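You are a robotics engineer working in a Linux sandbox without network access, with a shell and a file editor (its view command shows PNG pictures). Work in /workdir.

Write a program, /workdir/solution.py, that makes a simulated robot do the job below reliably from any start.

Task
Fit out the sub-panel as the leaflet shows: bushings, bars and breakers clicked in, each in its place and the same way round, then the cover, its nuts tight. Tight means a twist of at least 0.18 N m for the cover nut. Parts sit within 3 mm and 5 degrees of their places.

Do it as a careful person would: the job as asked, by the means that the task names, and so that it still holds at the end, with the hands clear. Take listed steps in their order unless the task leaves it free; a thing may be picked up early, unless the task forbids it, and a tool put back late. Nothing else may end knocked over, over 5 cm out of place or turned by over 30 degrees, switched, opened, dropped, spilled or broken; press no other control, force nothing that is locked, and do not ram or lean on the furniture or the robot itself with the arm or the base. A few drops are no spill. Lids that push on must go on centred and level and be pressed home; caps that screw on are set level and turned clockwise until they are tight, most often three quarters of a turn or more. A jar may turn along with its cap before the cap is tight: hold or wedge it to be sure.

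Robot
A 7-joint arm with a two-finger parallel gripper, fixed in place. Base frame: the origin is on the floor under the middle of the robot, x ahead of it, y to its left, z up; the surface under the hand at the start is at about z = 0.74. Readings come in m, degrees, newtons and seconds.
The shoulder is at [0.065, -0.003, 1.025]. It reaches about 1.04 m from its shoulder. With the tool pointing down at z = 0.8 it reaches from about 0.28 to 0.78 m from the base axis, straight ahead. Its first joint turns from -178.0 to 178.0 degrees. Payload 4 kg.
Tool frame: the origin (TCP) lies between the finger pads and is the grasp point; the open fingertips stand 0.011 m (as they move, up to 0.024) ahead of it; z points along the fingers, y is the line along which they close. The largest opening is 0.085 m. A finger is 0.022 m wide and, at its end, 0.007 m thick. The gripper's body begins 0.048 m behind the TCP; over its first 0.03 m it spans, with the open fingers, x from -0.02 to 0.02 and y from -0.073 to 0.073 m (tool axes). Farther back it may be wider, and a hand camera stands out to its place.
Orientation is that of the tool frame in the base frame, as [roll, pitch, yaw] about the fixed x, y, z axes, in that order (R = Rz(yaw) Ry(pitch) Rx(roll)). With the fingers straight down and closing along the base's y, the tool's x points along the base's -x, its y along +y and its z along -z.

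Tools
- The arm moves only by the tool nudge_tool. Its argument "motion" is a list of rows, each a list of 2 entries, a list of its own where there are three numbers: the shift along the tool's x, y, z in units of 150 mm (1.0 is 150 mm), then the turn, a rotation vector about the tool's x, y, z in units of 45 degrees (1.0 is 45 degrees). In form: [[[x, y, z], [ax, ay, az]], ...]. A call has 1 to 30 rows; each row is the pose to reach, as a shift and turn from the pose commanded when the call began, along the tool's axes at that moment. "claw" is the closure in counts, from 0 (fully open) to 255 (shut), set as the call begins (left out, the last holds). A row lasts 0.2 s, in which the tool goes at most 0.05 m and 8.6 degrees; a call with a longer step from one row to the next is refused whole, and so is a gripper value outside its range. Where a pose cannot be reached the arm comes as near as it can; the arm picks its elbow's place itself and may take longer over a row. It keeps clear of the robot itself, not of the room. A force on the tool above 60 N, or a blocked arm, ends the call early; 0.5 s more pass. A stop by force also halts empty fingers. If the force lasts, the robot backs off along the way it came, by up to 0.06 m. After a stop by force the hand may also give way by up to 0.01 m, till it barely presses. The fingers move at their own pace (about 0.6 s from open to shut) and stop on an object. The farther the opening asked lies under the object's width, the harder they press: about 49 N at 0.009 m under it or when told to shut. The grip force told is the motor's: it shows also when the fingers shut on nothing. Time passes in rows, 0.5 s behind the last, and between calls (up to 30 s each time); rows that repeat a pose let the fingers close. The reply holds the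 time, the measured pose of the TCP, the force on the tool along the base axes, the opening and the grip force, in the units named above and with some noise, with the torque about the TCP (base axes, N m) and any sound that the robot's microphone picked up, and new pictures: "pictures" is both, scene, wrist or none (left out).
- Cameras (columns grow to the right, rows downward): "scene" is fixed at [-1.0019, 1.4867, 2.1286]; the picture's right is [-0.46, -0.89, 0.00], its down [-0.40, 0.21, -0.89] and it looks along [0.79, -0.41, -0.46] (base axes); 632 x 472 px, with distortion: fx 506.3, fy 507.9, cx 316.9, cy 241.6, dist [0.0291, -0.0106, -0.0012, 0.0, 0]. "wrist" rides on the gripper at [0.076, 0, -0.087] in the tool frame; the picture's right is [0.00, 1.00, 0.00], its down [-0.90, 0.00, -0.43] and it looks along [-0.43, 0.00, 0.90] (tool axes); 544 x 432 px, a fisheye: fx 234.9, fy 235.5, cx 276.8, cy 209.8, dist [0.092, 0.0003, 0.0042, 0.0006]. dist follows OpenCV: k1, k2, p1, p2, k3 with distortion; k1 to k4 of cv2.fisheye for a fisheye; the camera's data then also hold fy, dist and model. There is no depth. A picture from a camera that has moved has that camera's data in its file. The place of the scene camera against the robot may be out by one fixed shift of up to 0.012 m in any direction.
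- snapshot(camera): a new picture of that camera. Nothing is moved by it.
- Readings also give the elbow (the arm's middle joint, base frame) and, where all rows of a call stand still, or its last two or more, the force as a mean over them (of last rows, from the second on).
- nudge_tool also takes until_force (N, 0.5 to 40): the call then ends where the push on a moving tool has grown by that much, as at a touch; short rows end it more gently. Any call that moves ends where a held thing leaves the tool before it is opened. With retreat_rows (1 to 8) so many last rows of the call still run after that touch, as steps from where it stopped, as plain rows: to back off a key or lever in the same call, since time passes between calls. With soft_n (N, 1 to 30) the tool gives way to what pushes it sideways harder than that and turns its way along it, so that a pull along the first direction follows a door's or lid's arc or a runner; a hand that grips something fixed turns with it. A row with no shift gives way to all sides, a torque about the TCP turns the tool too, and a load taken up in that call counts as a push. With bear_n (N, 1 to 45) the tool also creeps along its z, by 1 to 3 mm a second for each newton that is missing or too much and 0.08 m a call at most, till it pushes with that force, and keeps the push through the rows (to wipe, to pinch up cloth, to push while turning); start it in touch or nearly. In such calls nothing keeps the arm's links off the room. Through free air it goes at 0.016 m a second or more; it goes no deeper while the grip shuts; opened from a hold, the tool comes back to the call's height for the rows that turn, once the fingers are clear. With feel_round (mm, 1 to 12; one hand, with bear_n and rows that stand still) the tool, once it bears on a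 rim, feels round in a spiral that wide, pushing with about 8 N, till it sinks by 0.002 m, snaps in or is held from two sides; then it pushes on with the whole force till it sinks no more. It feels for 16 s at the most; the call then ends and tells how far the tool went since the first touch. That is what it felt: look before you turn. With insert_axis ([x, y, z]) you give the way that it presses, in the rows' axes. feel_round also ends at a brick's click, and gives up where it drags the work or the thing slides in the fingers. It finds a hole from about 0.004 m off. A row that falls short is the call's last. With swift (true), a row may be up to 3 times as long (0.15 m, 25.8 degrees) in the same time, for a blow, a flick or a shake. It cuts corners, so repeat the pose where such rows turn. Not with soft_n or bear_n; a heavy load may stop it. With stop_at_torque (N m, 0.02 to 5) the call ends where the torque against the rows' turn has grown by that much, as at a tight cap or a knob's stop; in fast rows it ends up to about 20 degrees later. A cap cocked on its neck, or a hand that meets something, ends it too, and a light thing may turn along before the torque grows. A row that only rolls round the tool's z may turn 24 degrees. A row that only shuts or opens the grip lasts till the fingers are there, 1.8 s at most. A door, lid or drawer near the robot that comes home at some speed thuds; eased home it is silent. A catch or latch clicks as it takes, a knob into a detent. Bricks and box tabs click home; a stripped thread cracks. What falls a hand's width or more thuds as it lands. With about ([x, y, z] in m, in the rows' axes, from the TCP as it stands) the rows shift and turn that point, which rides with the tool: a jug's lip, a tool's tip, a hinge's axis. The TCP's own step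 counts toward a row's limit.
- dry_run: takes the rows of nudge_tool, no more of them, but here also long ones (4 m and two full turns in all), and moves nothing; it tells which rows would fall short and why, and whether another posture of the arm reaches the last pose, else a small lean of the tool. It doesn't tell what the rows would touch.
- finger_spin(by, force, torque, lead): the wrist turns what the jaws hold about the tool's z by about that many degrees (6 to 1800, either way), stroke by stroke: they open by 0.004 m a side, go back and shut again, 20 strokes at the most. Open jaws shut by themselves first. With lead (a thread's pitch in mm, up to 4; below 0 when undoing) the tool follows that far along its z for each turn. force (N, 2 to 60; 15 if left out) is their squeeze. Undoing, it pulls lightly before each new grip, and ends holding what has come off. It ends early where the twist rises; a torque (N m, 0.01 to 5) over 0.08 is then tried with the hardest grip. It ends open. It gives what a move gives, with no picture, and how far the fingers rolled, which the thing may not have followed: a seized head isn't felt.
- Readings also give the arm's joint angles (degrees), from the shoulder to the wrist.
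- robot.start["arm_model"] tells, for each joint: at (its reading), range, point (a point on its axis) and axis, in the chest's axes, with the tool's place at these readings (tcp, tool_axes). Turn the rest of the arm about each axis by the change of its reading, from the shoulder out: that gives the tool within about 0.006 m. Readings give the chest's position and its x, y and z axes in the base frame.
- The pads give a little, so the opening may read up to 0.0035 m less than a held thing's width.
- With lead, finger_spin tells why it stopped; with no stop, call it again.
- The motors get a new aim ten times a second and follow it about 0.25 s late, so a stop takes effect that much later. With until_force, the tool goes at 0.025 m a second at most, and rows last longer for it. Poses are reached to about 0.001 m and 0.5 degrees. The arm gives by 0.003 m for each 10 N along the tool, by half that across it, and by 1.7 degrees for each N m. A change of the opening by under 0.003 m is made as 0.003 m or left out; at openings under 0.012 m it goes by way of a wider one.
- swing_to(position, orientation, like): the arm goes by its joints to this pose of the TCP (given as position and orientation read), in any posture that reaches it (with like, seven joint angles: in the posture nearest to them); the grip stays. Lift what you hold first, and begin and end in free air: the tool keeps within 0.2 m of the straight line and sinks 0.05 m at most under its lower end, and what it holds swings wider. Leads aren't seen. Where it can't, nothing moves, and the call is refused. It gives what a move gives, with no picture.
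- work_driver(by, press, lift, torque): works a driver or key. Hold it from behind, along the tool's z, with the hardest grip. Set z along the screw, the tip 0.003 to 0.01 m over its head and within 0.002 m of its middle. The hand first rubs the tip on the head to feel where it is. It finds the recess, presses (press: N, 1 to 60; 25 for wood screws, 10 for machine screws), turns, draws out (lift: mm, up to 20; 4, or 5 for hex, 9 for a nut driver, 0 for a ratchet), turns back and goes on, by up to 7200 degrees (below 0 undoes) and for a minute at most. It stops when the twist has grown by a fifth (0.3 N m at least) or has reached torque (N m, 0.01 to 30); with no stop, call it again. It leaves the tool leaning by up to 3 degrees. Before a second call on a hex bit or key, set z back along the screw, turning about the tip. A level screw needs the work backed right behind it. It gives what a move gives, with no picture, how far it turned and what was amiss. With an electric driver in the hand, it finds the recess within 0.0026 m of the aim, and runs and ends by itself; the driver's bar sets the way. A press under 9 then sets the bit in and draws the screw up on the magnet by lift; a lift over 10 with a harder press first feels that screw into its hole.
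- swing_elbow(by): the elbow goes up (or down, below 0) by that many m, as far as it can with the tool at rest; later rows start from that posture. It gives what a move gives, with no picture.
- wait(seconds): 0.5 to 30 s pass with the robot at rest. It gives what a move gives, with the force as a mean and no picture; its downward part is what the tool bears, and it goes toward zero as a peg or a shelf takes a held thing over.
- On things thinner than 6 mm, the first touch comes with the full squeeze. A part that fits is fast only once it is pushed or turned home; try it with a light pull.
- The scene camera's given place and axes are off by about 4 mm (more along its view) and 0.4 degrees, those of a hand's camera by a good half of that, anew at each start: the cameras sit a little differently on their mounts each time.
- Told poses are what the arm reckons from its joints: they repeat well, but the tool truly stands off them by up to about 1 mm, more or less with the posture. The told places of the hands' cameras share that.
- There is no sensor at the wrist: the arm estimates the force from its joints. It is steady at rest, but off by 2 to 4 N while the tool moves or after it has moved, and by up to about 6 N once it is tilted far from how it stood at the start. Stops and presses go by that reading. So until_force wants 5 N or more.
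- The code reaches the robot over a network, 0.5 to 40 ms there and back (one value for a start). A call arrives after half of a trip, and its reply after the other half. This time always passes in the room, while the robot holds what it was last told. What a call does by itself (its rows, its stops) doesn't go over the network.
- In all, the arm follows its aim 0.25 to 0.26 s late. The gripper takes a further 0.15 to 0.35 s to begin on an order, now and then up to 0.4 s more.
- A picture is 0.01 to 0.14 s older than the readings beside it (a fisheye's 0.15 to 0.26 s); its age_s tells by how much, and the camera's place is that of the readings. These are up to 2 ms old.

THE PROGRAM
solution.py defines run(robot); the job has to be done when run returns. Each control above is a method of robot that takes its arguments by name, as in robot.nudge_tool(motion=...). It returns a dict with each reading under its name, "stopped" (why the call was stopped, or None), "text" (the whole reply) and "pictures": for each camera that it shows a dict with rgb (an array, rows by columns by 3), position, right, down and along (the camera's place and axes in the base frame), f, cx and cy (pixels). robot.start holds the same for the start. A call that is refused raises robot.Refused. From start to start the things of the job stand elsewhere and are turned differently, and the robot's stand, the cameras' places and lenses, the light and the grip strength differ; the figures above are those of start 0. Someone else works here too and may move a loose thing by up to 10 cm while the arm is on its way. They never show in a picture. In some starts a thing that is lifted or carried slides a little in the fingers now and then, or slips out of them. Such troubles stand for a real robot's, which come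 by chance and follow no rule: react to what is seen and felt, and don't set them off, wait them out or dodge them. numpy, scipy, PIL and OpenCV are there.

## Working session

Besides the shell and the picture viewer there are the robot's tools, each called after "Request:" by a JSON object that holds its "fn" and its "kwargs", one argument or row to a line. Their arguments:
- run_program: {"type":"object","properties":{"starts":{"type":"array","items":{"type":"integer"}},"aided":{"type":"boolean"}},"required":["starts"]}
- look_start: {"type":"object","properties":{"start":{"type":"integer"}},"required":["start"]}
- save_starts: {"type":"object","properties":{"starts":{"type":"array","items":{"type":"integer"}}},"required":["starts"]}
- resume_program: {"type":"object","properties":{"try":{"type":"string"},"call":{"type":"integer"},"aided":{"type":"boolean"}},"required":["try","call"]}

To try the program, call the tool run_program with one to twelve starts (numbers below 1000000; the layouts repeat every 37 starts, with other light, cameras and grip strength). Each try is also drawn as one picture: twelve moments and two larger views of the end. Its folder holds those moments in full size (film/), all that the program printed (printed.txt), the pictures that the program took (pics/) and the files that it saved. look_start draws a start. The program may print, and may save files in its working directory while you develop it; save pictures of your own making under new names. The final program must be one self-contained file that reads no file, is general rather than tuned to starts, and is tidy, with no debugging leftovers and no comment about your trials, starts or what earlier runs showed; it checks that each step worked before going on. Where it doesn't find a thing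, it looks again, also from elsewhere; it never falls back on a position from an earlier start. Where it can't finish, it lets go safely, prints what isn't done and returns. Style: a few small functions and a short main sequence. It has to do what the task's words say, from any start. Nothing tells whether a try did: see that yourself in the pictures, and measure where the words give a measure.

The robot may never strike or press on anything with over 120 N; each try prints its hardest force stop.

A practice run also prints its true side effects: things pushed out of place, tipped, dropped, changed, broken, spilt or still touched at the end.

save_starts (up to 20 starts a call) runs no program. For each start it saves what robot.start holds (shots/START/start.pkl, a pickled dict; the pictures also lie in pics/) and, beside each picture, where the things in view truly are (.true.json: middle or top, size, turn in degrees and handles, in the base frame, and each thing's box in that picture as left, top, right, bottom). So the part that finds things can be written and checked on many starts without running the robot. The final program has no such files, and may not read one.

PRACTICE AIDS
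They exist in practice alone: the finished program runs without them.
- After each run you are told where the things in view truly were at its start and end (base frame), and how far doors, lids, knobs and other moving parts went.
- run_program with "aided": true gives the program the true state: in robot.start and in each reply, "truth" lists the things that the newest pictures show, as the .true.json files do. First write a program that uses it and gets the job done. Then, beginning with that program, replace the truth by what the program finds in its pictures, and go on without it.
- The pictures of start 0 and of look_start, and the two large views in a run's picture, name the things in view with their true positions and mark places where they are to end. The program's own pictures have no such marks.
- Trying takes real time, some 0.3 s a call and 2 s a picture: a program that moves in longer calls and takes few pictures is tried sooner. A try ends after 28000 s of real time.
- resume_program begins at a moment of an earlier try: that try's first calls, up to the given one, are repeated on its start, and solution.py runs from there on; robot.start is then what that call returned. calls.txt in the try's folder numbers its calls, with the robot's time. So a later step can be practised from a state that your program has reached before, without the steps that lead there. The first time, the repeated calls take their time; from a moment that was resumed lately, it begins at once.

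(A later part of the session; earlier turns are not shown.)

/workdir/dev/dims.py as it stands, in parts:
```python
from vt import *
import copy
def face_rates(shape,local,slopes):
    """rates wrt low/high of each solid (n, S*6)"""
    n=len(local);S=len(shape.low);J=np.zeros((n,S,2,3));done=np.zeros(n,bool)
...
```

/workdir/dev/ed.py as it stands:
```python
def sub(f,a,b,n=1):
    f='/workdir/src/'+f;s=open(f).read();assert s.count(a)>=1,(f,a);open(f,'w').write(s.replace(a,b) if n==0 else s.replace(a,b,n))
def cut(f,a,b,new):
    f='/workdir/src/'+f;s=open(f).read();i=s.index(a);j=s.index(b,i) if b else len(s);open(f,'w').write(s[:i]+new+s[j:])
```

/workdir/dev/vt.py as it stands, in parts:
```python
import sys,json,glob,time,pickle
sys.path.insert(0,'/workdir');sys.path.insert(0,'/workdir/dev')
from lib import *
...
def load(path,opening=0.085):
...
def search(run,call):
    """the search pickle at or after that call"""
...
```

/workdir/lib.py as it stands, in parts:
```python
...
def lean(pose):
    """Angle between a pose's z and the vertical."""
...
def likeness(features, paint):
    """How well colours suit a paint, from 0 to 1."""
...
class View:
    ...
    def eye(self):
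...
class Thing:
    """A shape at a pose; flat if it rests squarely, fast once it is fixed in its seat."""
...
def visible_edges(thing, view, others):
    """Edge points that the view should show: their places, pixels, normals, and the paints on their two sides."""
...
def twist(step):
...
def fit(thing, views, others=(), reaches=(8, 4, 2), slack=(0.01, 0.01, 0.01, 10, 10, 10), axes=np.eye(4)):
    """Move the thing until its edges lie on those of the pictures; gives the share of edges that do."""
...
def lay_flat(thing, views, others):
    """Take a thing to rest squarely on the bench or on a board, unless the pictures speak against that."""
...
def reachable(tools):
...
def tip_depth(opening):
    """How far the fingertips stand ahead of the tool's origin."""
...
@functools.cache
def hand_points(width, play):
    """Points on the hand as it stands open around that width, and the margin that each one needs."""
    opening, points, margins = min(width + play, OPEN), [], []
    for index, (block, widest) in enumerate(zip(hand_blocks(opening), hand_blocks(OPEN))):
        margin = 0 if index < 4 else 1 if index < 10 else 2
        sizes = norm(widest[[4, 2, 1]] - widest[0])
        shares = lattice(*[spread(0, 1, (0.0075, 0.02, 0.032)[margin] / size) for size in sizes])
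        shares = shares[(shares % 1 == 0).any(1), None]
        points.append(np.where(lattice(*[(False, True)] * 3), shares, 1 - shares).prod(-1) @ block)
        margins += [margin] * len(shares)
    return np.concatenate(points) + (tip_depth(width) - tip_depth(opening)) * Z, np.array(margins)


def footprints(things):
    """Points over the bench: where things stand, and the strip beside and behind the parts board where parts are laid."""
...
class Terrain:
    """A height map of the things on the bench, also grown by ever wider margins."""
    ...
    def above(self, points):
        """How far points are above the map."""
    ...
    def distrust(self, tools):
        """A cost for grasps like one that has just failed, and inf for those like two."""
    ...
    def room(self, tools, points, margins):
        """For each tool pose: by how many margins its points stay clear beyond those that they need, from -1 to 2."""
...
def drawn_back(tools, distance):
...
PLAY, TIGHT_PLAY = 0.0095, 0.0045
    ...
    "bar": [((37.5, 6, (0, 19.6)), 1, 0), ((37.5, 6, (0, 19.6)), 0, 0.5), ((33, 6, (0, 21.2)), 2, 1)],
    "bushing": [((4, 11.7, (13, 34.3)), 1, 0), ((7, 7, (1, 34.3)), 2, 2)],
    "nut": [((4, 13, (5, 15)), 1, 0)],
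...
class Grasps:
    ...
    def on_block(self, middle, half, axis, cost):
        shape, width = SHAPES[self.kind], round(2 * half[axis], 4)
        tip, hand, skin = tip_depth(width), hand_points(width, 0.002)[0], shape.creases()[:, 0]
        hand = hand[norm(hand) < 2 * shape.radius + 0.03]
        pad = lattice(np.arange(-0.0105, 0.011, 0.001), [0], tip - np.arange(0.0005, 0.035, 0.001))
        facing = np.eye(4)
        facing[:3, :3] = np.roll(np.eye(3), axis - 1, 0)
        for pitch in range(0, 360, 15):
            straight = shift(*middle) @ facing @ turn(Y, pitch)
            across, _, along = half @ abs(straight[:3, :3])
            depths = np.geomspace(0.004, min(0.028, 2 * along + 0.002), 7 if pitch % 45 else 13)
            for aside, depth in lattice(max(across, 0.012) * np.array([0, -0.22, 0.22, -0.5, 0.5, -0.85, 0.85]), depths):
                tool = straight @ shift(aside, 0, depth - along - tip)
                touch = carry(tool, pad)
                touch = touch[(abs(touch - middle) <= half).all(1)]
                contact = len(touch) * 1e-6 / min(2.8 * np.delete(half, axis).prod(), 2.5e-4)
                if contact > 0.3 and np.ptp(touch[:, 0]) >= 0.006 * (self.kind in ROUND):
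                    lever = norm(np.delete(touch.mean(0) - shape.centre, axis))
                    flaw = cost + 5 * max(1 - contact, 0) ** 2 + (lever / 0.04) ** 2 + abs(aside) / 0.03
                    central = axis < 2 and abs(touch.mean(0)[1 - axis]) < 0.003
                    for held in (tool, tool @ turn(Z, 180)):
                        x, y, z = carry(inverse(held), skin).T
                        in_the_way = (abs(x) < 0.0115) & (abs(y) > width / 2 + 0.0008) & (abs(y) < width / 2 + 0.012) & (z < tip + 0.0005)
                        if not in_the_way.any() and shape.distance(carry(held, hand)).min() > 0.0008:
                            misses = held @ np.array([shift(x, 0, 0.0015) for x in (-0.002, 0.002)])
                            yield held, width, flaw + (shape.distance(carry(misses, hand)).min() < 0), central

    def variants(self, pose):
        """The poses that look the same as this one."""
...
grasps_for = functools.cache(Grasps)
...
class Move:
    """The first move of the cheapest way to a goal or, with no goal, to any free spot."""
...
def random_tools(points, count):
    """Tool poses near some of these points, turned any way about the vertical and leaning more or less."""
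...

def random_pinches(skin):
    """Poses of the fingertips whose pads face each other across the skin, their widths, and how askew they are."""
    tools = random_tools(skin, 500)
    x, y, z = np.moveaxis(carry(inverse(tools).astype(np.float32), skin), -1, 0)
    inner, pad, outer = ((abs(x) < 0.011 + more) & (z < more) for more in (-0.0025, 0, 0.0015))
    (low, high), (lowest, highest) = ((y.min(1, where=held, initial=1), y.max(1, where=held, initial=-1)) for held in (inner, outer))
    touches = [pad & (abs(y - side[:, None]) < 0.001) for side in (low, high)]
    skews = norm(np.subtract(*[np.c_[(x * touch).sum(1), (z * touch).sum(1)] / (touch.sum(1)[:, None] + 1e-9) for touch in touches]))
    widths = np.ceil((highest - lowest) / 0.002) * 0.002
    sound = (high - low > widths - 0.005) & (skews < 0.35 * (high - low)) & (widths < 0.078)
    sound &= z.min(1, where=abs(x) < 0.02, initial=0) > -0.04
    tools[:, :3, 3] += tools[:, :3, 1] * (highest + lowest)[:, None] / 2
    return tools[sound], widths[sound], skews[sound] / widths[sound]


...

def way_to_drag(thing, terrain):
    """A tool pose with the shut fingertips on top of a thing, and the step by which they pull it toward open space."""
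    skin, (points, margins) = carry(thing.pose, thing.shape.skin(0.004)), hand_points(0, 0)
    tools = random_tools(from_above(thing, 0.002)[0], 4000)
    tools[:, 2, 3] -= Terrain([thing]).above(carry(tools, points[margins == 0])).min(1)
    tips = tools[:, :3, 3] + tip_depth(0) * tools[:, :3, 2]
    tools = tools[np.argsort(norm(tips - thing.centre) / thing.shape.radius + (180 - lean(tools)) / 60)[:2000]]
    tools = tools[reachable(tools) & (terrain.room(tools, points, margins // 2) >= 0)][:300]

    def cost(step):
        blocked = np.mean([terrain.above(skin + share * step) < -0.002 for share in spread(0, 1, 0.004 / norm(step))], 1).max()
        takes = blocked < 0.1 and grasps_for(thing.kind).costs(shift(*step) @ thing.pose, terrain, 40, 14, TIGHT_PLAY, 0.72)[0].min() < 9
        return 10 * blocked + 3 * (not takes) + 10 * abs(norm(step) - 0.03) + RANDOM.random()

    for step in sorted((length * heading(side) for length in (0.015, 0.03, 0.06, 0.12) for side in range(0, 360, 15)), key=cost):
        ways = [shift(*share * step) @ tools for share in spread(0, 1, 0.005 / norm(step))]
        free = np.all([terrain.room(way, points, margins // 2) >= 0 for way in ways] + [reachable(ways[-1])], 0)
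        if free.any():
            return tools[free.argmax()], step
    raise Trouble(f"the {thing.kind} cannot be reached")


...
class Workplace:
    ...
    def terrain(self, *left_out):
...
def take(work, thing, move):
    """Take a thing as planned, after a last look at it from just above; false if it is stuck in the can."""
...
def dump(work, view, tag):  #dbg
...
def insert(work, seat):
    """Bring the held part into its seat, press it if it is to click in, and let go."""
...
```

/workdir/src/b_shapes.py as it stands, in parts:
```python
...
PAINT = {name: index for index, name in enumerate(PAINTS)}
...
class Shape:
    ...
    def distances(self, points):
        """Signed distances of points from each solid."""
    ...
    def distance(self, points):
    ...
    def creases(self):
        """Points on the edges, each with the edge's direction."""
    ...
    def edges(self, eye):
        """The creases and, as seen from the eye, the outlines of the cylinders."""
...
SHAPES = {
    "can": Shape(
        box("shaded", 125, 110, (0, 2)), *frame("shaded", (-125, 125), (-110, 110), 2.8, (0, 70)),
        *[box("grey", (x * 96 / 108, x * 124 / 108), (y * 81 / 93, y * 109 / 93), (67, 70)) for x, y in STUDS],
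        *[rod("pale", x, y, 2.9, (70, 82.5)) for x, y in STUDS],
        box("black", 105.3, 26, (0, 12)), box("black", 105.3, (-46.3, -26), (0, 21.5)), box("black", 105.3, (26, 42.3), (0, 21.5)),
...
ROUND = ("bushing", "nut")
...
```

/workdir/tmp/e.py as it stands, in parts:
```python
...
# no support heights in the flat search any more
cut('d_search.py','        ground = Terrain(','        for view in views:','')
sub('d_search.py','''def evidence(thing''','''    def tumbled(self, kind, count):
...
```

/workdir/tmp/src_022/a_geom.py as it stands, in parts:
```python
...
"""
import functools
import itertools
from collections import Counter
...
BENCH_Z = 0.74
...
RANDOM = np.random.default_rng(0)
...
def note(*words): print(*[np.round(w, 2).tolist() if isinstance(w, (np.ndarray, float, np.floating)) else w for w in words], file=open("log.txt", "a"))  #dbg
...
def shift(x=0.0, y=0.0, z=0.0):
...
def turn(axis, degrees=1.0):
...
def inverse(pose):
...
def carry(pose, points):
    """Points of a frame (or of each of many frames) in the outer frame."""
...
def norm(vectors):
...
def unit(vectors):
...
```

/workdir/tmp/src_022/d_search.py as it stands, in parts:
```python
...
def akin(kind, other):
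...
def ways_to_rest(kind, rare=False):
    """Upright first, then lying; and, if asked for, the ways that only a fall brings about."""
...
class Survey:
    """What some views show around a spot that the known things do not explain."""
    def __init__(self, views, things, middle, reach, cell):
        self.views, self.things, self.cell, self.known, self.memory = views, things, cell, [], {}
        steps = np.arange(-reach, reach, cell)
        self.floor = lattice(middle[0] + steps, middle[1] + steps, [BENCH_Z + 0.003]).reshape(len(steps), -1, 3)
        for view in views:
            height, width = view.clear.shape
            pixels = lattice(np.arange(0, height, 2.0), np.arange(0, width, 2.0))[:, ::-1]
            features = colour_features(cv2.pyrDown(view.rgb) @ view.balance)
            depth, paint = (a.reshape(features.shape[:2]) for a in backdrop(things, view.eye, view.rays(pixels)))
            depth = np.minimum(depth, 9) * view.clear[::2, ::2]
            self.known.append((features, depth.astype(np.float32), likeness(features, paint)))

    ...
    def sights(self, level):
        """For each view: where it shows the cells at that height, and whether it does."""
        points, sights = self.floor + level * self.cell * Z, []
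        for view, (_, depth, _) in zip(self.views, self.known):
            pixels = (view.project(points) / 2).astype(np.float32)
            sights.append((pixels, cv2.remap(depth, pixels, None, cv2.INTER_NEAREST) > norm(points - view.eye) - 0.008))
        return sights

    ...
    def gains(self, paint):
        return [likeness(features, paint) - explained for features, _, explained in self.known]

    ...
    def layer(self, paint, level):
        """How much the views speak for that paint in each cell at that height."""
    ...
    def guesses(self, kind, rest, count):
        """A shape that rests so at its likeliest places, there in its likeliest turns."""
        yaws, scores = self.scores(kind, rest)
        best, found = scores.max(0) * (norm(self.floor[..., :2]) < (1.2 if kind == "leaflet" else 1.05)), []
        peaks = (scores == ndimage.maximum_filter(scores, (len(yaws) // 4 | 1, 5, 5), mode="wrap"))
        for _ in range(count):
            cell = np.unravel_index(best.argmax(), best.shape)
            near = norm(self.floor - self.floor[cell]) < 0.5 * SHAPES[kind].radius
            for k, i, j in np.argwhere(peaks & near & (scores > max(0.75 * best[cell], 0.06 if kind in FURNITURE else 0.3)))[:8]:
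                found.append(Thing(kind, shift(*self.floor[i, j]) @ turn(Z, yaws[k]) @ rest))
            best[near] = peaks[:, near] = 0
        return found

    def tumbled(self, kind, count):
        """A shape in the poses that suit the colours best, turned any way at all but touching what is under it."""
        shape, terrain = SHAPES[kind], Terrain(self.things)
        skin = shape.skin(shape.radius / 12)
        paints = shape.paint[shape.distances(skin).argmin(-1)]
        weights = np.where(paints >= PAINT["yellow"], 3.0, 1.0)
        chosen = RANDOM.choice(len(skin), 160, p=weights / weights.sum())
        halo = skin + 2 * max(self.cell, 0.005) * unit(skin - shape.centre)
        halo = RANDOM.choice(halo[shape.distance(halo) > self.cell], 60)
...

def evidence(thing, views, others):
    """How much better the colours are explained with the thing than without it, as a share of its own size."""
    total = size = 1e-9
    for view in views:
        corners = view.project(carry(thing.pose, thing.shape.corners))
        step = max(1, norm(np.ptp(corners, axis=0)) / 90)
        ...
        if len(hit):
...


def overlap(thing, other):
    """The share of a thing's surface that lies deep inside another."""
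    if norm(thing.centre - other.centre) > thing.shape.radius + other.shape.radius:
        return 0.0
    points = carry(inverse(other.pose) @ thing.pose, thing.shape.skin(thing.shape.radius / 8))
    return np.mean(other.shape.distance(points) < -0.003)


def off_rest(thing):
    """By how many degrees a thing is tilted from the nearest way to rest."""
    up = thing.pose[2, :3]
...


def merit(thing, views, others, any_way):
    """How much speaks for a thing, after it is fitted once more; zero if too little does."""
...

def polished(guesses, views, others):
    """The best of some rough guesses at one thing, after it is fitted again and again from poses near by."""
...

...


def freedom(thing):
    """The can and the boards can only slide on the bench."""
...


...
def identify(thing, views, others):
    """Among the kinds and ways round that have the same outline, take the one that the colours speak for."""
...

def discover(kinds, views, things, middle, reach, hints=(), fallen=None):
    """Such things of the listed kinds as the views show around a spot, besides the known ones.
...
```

View /workdir/tmp/a.png

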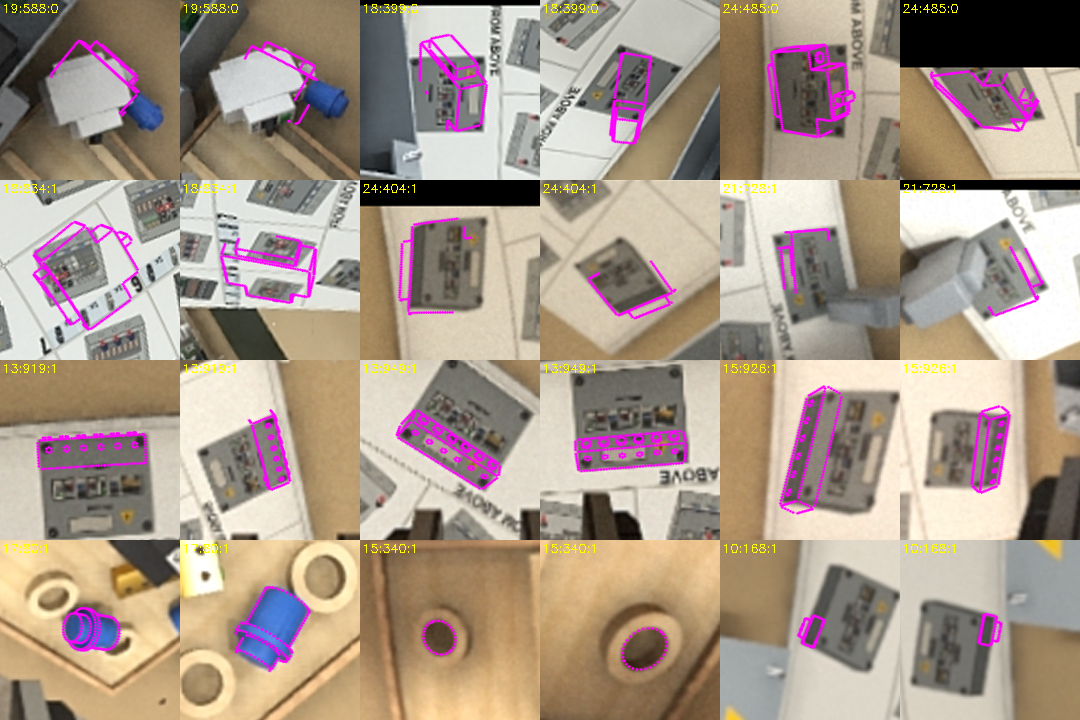

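```bash
cd /workdir && cat > tmp/e2.py <<'EOF'
import sys; sys.path.insert(0,'/workdir/dev')
from ed import *
sub('a_geom.py','import functools\n','import copy\nimport functools\n')
cut('d_search.py','    def tumbled(self, kind, count):','def evidence(thing','''
''')
sub('d_search.py','''        return found


def evidence''','''        return found


def evidence''')
cut('d_search.py','def overlap(thing, other):','def off_rest','''def overlap(thing, other):
    """The share of a thing's surface that lies deep inside another; all of it if they are one and the same."""
    if norm(thing.centre - other.centre) > thing.shape.radius + other.shape.radius:
        return 0.0
    points = carry(inverse(other.pose) @ thing.pose, thing.shape.skin(thing.shape.radius / 8))
    same = akin(thing.kind, other.kind) and norm(thing.centre - other.centre) < 0.01
    return np.mean(other.shape.distance(points) < -0.003) + same


''')
cut('d_search.py','def polished(guesses','def freedom','')
cut('d_search.py','def discover(kinds',None,'''# ---------------------------------------------------------------- finding a thing that has fallen

def without_known(view, things, paints):
    """The view without the edges of the known things, and without what is printed on white."""
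    view = copy.copy(view)
    view.clear = view.clear & (cv2.pyrUp(cv2.dilate(np.float32(paints == PAINT["white"]), np.ones((3, 3)))) < 0.3)
    for pixel in [p for thing in things for p in visible_edges(thing, view, [t for t in things if t is not thing])[1]]:
        cv2.circle(view.clear, (pixel + 0.5).astype(int), 2, 0, -1)
    return view


def grain_of(view):
    """For every other pixel a matrix M, so that d M d tells how much speaks for an edge along d in space."""
    colours = cv2.GaussianBlur(view.rgb @ view.balance, (0, 0), 0.6)
    slopes = np.stack(np.gradient(colours * np.float32((1, 0.8, 0.8)), axis=(1, 0)), -1) / (colours[..., :1, None] + 0.25)
    across = np.swapaxes(slopes, 2, 3) @ slopes
    size = np.trace(across, axis1=2, axis2=3)[..., None, None]
    along = (size * np.eye(2) - 2 * across) / (size + 0.005) * view.clear[..., None, None]
    along = cv2.GaussianBlur(along.reshape(*view.clear.shape, 4), (0, 0), 1.5)[::2, ::2]
    rays = view.rays(2.0 * np.moveaxis(np.indices(along.shape[:2])[::-1], 0, -1))
    steps = unit(np.stack(np.gradient(rays, axis=(1, 0)), 2))
    return np.float32(np.swapaxes(steps, 2, 3) @ along.reshape(*rays.shape[:2], 2, 2) @ steps).reshape(*rays.shape[:2], 9)


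class Fallen(Survey):
    """The search for a thing that may be turned any way at all, and have the colour of what it lies on."""

    def __init__(self, kind, views, things, middle, reach):
        self.kind, self.shape, self.terrain = kind, SHAPES[kind], Terrain(things)
        super().__init__(views, things, middle, reach, np.clip(self.shape.radius / 14, 0.004, 0.012))
        self.fresh = [without_known(view, things, paints) for view, (*_, paints) in zip(views, self.known)]
        levels, grains = range(int(0.125 / self.cell)), [grain_of(view) for view in self.fresh]
        self.grain = np.stack([np.mean([seen[..., None] * cv2.remap(grain, pixels, None, cv2.INTER_LINEAR)
                                        for grain, (pixels, seen) in zip(grains, self.sights(level))], 0) for level in levels], 2)
        self.points, paints, self.lines = self.samples()
        paints, self.paints = np.unique(paints, return_inverse=True)
        seen = np.stack([np.mean([shown for _, shown in self.sights(level)], 0) for level in levels], 2)
        self.colours = np.array([np.stack([self.layer(paint, level) for level in levels], 2) * seen for paint in paints])

    def samples(self):
        """About the shape's middle: 120 points under its skin and 40 around it, their paints, and points on its edges."""
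        shape = self.shape
        skin, lines = shape.skin(shape.radius / 12), shape.creases()
        paints = shape.paint[shape.distances(skin).argmin(-1)]
        weights = np.where(paints >= PAINT["yellow"], 3.0, 1.0)
        chosen = RANDOM.choice(len(skin), 120, p=weights / weights.sum())
        halo = skin + 2 * max(self.cell, 0.005) * unit(skin - shape.centre)
        halo = RANDOM.choice(halo[shape.distance(halo) > self.cell], 40)
        lines = lines[np.median(shape.half, 1)[shape.distances(lines[:, 0]).argmin(-1)] > 0.003] - (shape.centre, (0, 0, 0))
        return (np.float32(np.vstack([0.85 * (skin[chosen] - shape.centre), halo - shape.centre])),
                np.r_[paints[chosen], [shape.paint[0]] * 40], np.float32(lines[::len(lines) // 100 or 1]))

    def cells(self, points):
        return np.ravel_multi_index(np.moveaxis((points / self.cell + 0.5).astype(int), -1, 0), self.grain.shape[:3], "clip")

    def by_edges(self, turns, places):
        backs = np.float32(turns.inv().as_matrix())
        grain, along = self.grain.reshape(-1, 3, 3)[self.cells(self.lines[:, 0] @ backs + places[:, None])], self.lines[:, 1] @ backs
        return np.einsum("nki,nkij,nkj->n", along, grain, along) / len(self.lines)

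    def score(self, turns, places):
        """How well these poses suit the colours and the edges, and touch what is under them."""
        offsets = self.points @ np.float32(turns.inv().as_matrix())
        gains = self.colours.take(self.cells(offsets + places[:, None]) + self.paints * self.colours[0].size)
        skin = offsets[:, :120] / 0.85 + places[:, None] + self.floor[0, 0]
        misplaced = np.maximum(self.terrain.above(skin).min(1) - 0.006, 0) + np.maximum(BENCH_Z - skin[..., 2].min(1), 0)
        return gains[:, :120].mean(1) - 0.5 * np.maximum(gains[:, 120:], 0).mean(1) + 3 * self.by_edges(turns, places) - 10 * misplaced

    def on_colours(self):
        """Random turns at the places where most is seen of the shape's main paint."""
        radius = self.shape.radius / self.cell
        filled = ndimage.uniform_filter(np.maximum(self.colours[self.paints[-1]], 0), max(int(0.5 * radius), 2))
        peaks = np.argwhere(filled == ndimage.maximum_filter(filled, int(0.7 * radius) | 1))
        places = np.repeat(peaks[np.argsort(-filled[tuple(peaks.T)])[:6]] * self.cell, 250, 0)
        return Rotation.random(len(places), random_state=RANDOM), places

    def on_edges(self):
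        """The best of many random poses that lay one of the shape's edges along an edge in space."""
        cells = np.argsort(-norm(self.grain).ravel())[:20000]
        strengths, axes = np.linalg.eigh(self.grain.reshape(-1, 3, 3)[cells])
        weights = strengths[:, 2].astype(float) ** 4 + 1e-12
        for _ in range(15):
            chosen, lines = RANDOM.choice(len(cells), 4000, p=weights / weights.sum()), RANDOM.choice(self.lines, 4000)
            turns, along = Rotation.random(4000, random_state=RANDOM), axes[chosen, :, 2] * RANDOM.choice((-1, 1), (4000, 1))
            turns = Rotation.from_rotvec(np.pi * unit(turns.apply(lines[:, 1]) + along)) * turns
            places = np.transpose(np.unravel_index(cells[chosen], self.grain.shape[:3])) * self.cell - turns.apply(lines[:, 0])
            best = np.argsort(-self.by_edges(turns, places) * (places[:, 2] > 0))[:100]
            yield turns[best], places[best]

    def tumbled(self, count):
        """The shape in the best of the poses that random changes lead to."""
        turns, places = zip(self.on_colours(), *self.on_edges())
        turns, places, shape = Rotation.concatenate(turns), np.vstack(places), self.shape
        scores, found, marks = self.score(turns, places), [], []
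        for size in np.geomspace(0.4, 0.05, 40):
            changes = RANDOM.normal(0, size, (2, len(places), 3)) * RANDOM.random((2, len(places), 1))
            tried, moved = Rotation.from_rotvec(changes[0]) * turns, places + 0.4 * shape.radius * changes[1]
            better = (new := self.score(tried, moved)) > scores
            turns[better], places[better], scores[better] = tried[better], moved[better], new[better]
        for index in np.argsort(-scores):
            pose = shift(*(self.floor[0, 0] + places[index])) @ turn(turns[index].as_rotvec(degrees=True)) @ shift(*-shape.centre)
            mark = carry(pose, shape.corners * ((0, 0, 1) if self.kind in ROUND else 1))
            if all(norm(mark - other).max() > 0.4 * shape.radius for other in marks):
                found, marks = found + [Thing(self.kind, pose)], marks + [mark]
            if len(found) == count:
                break
        return found

    def worth(self, thing):
        """Fit a guess; gives whether enough new edges and colours speak for it, and how much."""
        fit(thing, self.views, self.things, (8, 5, 3, 2))
        share = fit(Thing(self.kind, thing.pose), self.fresh, self.things, (2,), (1e-4,) * 3 + (0.1,) * 3)
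        shown = np.mean([len(visible_edges(thing, view, self.things)[0]) for view in self.fresh]) / len(self.shape.creases())
        gain = np.divide(*evidence(thing, self.views, self.things))
        possible = carry(thing.pose, self.shape.skin(0.01))[:, 2].min() > BENCH_Z - 0.008 and all(overlap(thing, other) < 0.1 for other in self.things)
        thing.m = share, share * shown, gain, possible  #dbg
        return possible and share + 0.3 * gain > 0.38 and share * shown > 0.04 and gain > -0.15, possible * share ** 2 * shown * (1 + gain)

    def find(self, guesses):
        """The best of these and its own guesses, fitted again and again from poses near by; None if it is not sound."""
        worths, centre = {guess: self.worth(guess) for guess in guesses + self.tumbled(14)}, self.shape.centre
        for size, count in ((8, 3), (6, 2), (3, 1)):
            for best in sorted(worths, key=lambda guess: worths[guess][1])[-count:]:
                flips = [turn(axis, 180) for axis in (X, Y, Z)] * (count == 2)
                for change in flips + [twist(RANDOM.normal(0, size, 6) * np.repeat((0.0003, 1), 3)) for _ in range(3)]:
                    guess = Thing(self.kind, best.pose @ shift(*centre) @ change @ shift(*-centre))
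                    worths[guess] = self.worth(guess)
        best = max(worths, key=worths.get)
        note("  fallen", self.kind, best.centre * 1000, worths[best][0], np.array(best.m))  #dbg
        return best if worths[best][0] else None


def discover(kinds, views, things, middle, reach, hints=(), fallen=None):
    """Such things of the listed kinds as the views show around a spot, besides the known ones.

    Hints are likely poses. One of the kind named as fallen is looked for in any pose at all, near the spot.
    """
    kinds, found = list(kinds), []
    survey = Survey(views, things, middle, reach, np.clip(min(SHAPES[k].radius for k in kinds) / 15, 0.005, 0.015))
    hints = [Thing(hint.kind, hint.pose.copy()) for hint in hints]
    guesses = hints + [guess for kind in dict.fromkeys(kinds) for rest in ways_to_rest(kind)
                       for guess in survey.guesses(kind, rest, len(kinds) + 3)]
    if fallen:
        likely = [Thing(fallen, guess.pose) for guess in guesses if guess.kind == fallen]
        found = list(filter(None, [Fallen(fallen, views, things, middle, min(reach, 0.22)).find(likely)]))
        kinds.remove(fallen)
        guesses = [guess for guess in guesses if guess.kind in kinds]
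    for guess in guesses:
        if freedom(guess):
            guess.pose[2, 3] = BENCH_Z
        fit(guess, views, things + found, reaches=(8, 5), **freedom(guess))
    merits = {guess: merit(guess, views, things + found, guess in hints) for guess in guesses}
    while any(merits.values()):
        best = max(merits, key=merits.get)
        found.append(best)
        kinds.remove(next(kind for kind in kinds if akin(kind, best.kind)))
        merits = {guess: merit(guess, views, things + found, guess in hints) if norm(guess.centre - best.centre) < 2.5 * best.shape.radius else old
                  for guess, old in merits.items() if old and guess is not best and any(akin(kind, guess.kind) for kind in kinds)}
    for thing in found:
        identify(thing, views, [other for other in things + found if other is not thing])
    return found
''')
sub('d_search.py','likeness(features, paint)))','likeness(features, paint), paint))')
sub('d_search.py','for view, (_, depth, _) in zip','for view, (_, depth, *_) in zip')
sub('d_search.py','for features, _, explained in self.known','for features, _, explained, _ in self.known')
EOF
python3 tmp/e2.py && sed -n '84,92p' src/d_search.py && ./build.sh && cat > dev/t5.py <<'EOF'
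from vt import *
C=[c for c in pickle.load(open('/workdir/tmp/cases.pkl','rb')) if c[1]];out={};last=[]
lib.note=lambda *a: last.append(a)
if ':' in sys.argv[1]: C=[(*map(int,a.split(':')),0) for a in sys.argv[1:]]
else: C=C[int(sys.argv[1])::2]
for s,c,_ in C:
    kinds,V,K,mid,reach,hints,kind=search(f'022_start{s}',c);t0=time.time();r=[]
    for k in range(2):
        F=discover([kind],V,K,mid,reach,hints,kind);r.append((F[0].pose if F else None,last[-1][2:],time.time()-t0));K=K+F
        if not F: break
    out[s,c]=(kind,r)
    if ':' in sys.argv[1]: print(s,c,kind,[(x[1][0].round(),x[1][2].round(2),round(x[2])) for x in r])
    else: pickle.dump(out,open(f'/workdir/tmp/t5_{sys.argv[1]}.pkl','wb'))
EOF
OMP_NUM_THREADS=1 python3 dev/t5.py 18:618 24:485 19:588 11:81 9:171
```

```text
        """Turns of a shape that rests so, and how well it suits each cell at each turn."""
        points, paints = from_above(Thing(kind, rest), self.cell / 3)
        groups, group = np.unique(np.c_[paints, np.round(points[:, 2] / self.cell)], axis=0, return_inverse=True)
        half = int(norm(points[:, :2]).max() / self.cell) + 3
        yaws = [0] if kind in ROUND and lean(rest) < 1 else spread(0, 360, np.degrees(1.5 / half))[1:]
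        scores = np.zeros((len(yaws), *self.floor.shape[:2]), np.float32)
        for score, yaw in zip(scores, yaws):
            kernels = np.zeros((len(groups), 2 * half + 1, 2 * half + 1), np.float32)
            np.add.at(kernels, (group, *np.round(carry(turn(Z, yaw), points)[:, :2].T / self.cell + half).astype(int)), 1)
18 618 lighting breaker [(array([710.,  60., 773.]), array([ 0.53,  0.12, -0.01,  1.  ]), 18), (array([388., 100., 786.]), array([0.32, 0.04, 0.1 , 1.  ]), 30)]
24 485 outlet breaker [(array([618.,   6., 799.]), array([0.45, 0.07, 0.23, 1.  ]), 18), (array([618.,   6., 799.]), array([ 0.,  0., -0.,  0.]), 30)]
19 588 outlet breaker [(array([689., -77., 784.]), array([0.46, 0.1 , 0.33, 1.  ]), 17), (array([ 405., -344.,  770.]), array([0.17, 0.02, 0.33, 1.  ]), 30)]
11 81 cover [(array([667., 228., 803.]), array([0.63, 0.29, 0.67, 1.  ]), 17), (array([671., 132., 810.]), array([ 0.09,  0.02, -0.21,  1.  ]), 33)]
9 171 nut [(array([279., 485., 753.]), array([0.32, 0.19, 0.35, 1.  ]), 10), (array([175., 349., 750.]), array([0.2 , 0.09, 0.15, 1.  ]), 19)]
```

```bash
cd /workdir && cp lib.py tmp/lib_t5.py && (OMP_NUM_THREADS=1 nohup sh -c "python3 dev/t5.py 0 > tmp/t5_0.txt 2>&1 & python3 dev/t5.py 1 > tmp/t5_1.txt 2>&1; wait" >/dev/null 2>&1 &) ; sleep 8; cat > tmp/e3.py <<'EOF'
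import sys; sys.path.insert(0,'/workdir/dev')
from ed import *
sub('f_plan.py','def hand_points(width, play):','def hand_points(width, play, spacing=(0.0075, 0.02, 0.032)):')
sub('f_plan.py','(0.0075, 0.02, 0.032)[margin] / size','spacing[margin] / size')
sub('f_plan.py','''((7, 7, (1, 34.3)), 2, 2)],''','''((7, 7, (1, 34.3)), 2, 2), ((4, 14.3, (9, 13)), 1, 2)],''')
sub('f_plan.py','central = axis < 2 and abs(','central = axis < 2 and cost < 2 and abs(')
cut('f_plan.py','def random_pinches(skin):','def way_to_drag','''def pinches(tips, skin):
    """These poses of the fingertips, centred on the skin between their pads; the widths; and how poor each hold is."""
    x, y, z = np.moveaxis(carry(inverse(tips).astype(np.float32), skin), -1, 0)
    inner, pad, outer = ((abs(x) < 0.011 + more) & (z < more) for more in (-0.003, 0, 0.0015))
    (low, high), (lowest, highest) = ((y.min(1, where=held, initial=1), y.max(1, where=held, initial=-1)) for held in (inner, outer))
    touches = [pad & (abs(y - side[:, None]) < 0.001) for side in (low, high)]
    first, second = [np.c_[(x * touch).sum(1), (z * touch).sum(1)] / (touch.sum(1)[:, None] + 1e-9) for touch in touches]
    widths = np.ceil((highest - lowest) / 0.002) * 0.002
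    taper, skew = (highest - lowest) - (high - low), norm(first - second) / (abs(widths) + 0.001)
    lever = norm((first + second) / 2 - np.c_[x.mean(1), z.mean(1)])
    sound = (taper < 0.005) & (skew < 0.35) & (widths > 0) & (widths < 0.078) & (z.min(1, where=abs(x) < 0.02, initial=0) > -0.04)
    tips = tips.copy()
    tips[:, :3, 3] += tips[:, :3, 1] * (highest + lowest)[:, None] / 2
    return tips[sound], widths[sound], (taper / 0.001 + 4 * skew + lever / 0.03)[sound]


class Pinch:
    """Any grasp at all that gets a thing out of a tight spot, bred from random ones. The thing may turn in it."""

    def __init__(self, thing, terrain):
        self.cost, self.play = np.inf, TIGHT_PLAY
        skin = carry(thing.pose, thing.shape.skin(max(thing.shape.radius / 20, 0.002))).astype(np.float32)
        tips = random_tools(skin, 20000)
        for size in np.geomspace(1, 0.15, 14):
            tips, widths, costs = map(np.concatenate, zip(*[pinches(some, skin) for some in np.array_split(tips, 40)]))
            if not len(tips):
                return
            for width in set(widths):
                at = np.flatnonzero(widths == width)
                costs[at] += self.hindrance(tips[at] @ shift(z=-tip_depth(width)), width, terrain)
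            best = np.argsort(costs)[:150]
            if costs[best[0]] < min(self.cost, 10):
                self.cost, self.width, self.doubt = costs[best[0]], widths[best[0]], 0.6 * widths[best[0]]
                self.take = tips[best[0]] @ shift(z=-tip_depth(self.width))
                self.grasp = inverse(grasps_for(thing.kind).variants(thing.pose)[0]) @ self.take
            changes = np.array([twist(step) for step in RANDOM.normal(0, size, (1200, 6)) * np.repeat((0.004, 10), 3)])
            tips = np.concatenate([tips[best], RANDOM.choice(tips[best], len(changes)) @ changes])

    @staticmethod
    def hindrance(tools, width, terrain):
        """A small cost for tool poses with little room around them; over 10 for those that cannot be taken."""
        points, margins = hand_points(width, 0.002, (0.004, 0.006, 0.012))
        costs = 100.0 * ~reachable(tools) + (180 - lean(tools)) / 60 + terrain.distrust(tools)
        for part in np.array_split(np.flatnonzero(costs < 100), len(tools) // 50 + 1):
            way = np.float32([drawn_back(tools[part], back) for back in (0, 0.015, 0.04)])
            clashes = (terrain.above(carry(way, np.float32(points))) < 0.0005).sum((0, 2))
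            costs[part] += 10 * (clashes > 0) + 0.05 * clashes
        clear = np.flatnonzero(costs < 10)
        costs[clear] += np.take([2, 0.7, 0.2, 0], terrain.room(tools[clear], points, margins // 2) + 1)
        return costs


''')
EOF
python3 tmp/e3.py && ./build.sh && cat > dev/g6.py <<'EOF'
from vt import *
for a in sys.argv[1:]:
    s,c=a.split(':');kinds,V,K,mid,reach,hints,kind=search('022_start'+s,int(c));t=hints[0];fit(t,V,K);lay_flat(t,V,K)
    T=Terrain(K,footprints(K+[t]));t0=time.time();m=Move(t,K[0].pose@shift(-.06,-.077,.012),T);t1=time.time();p=Pinch(t,T)
    print(a,kind,(carry(inverse(K[0].pose),t.centre[None])[0]*1000).round(),'move %.1f w %.1f %.0f s'%(m.cost,m.width*1000,t1-t0),'pinch %.2f'%p.cost,end=' ')
    if np.isfinite(p.cost):
        q=inverse(K[0].pose)@p.take;tip=carry(q,np.array([[0,0,tip_depth(p.width)]]))[0]
        print('w %.0f tip'%(p.width*1000),(tip*1000).round(),'close',q[:3,1].round(1),'dir',q[:3,2].round(1),'flaw %.1f'%pinches((p.take@shift(z=tip_depth(p.width)))[None],np.float32(carry(t.pose,t.shape.skin(.002))))[2].sum(),end=' ')
    print('%.0f s'%(time.time()-t1))
EOF
OMP_NUM_THREADS=1 python3 dev/g6.py 16:115 16:195 16:300 16:420 17:335 17:480 17:640 13:480 13:530
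```

```text
16:115 bushing [-91. -66.  16.] move inf w 23.4 3 s pinch inf 9 s
16:195 bushing [-102.  -64.   13.] move inf w 23.4 0 s pinch inf 9 s
16:300 bushing [-91. -86.  17.] move inf w 23.4 0 s pinch 3.17 w 30 tip [-83. -81.  23.] close [-0.1  0.9 -0.3] dir [-0.1 -0.3 -0.9] flaw 2.1 9 s
16:420 bushing [-95. -89.  17.] move inf w 23.4 0 s pinch inf 9 s
17:335 bushing [102. -83.  14.] move inf w 23.4 0 s pinch inf 9 s
17:480 bushing [ 99. -63.  16.] move inf w 23.4 0 s pinch 3.73 w 28 tip [ 94. -56.  26.] close [-1.   0.1 -0.2] dir [ 0.2  0.1 -1. ] flaw 1.5 7 s
17:640 bushing [ 99. -62.  19.] move inf w 23.4 0 s pinch 1.88 w 26 tip [ 94. -61.  28.] close [ 1.  -0.   0.2] dir [ 0.2 -0.2 -1. ] flaw 0.9 8 s
13:480 bushing [ 27. -70.  22.] move 32.1 w 28.6 12 s pinch 0.47 w 20 tip [ 30. -70.  34.] close [ 0.1 -1.  -0. ] dir [-0.  0. -1.] flaw 0.5 10 s
13:530 bushing [ -73. -198.   16.] move 22.2 w 28.6 14 s pinch 0.21 w 30 tip [ -69. -193.   16.] close [-0.8  0.7  0. ] dir [ 0.  0. -1.] flaw 0.2 11 s
```

```bash
cd /workdir; ls; ls tmp | head -80; pgrep -af t5.py; wc -l src/*.py
```

```text
build.sh
data
dev
lib.py
pics
runs
shots
solution.py
src
start0
tmp
a.png
b.png
can6.npy
cases.pkl
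col.pkl
det0.pkl
det1.pkl
det10.pkl
det11.pkl
det12.pkl
det13.pkl
det14.pkl
det15.pkl
det16.pkl
det17.pkl
det18.pkl
det19.pkl
det2.pkl
det20.pkl
det21.pkl
det22.pkl
det23.pkl
det24.pkl
det3.pkl
det4.pkl
det5.pkl
det6.pkl
det7.pkl
det8.pkl
det9.pkl
drops.pkl
e.py
e1.py
e2.py
e3.py
fake_start3
fake_start4
fake_start9
fix0.pkl
fix1.pkl
fix10.pkl
fix11.pkl
fix12.pkl
fix13.pkl
fix14.pkl
fix15.pkl
fix16.pkl
fix17.pkl
fix18.pkl
fix19.pkl
fix2.pkl
fix20.pkl
fix21.pkl
fix22.pkl
fix23.pkl
fix24.pkl
fix3.pkl
fix4.pkl
fix5.pkl
fix6.pkl
fix7.pkl
fix8.pkl
fix9.pkl
flat0.pkl
flat1.pkl
flat10.pkl
flat11.pkl
flat12.pkl
flat13.pkl
flat14.pkl
flat15.pkl
flat16.pkl
flat17.pkl
flat18.pkl
flat19.pkl
flat2.pkl
flat20.pkl
flat21.pkl
flat22.pkl
flat23.pkl
11531 sh -c python3 dev/t5.py 0 > tmp/t5_0.txt 2>&1 & python3 dev/t5.py 1 > tmp/t5_1.txt 2>&1; wait
    98 src/a_geom.py
   202 src/b_shapes.py
   195 src/c_vision.py
   354 src/d_search.py
   185 src/e_arm.py
   315 src/f_plan.py
   290 src/g_world.py
   298 src/h_hands.py
   149 src/z_job.py
  2086 total
```

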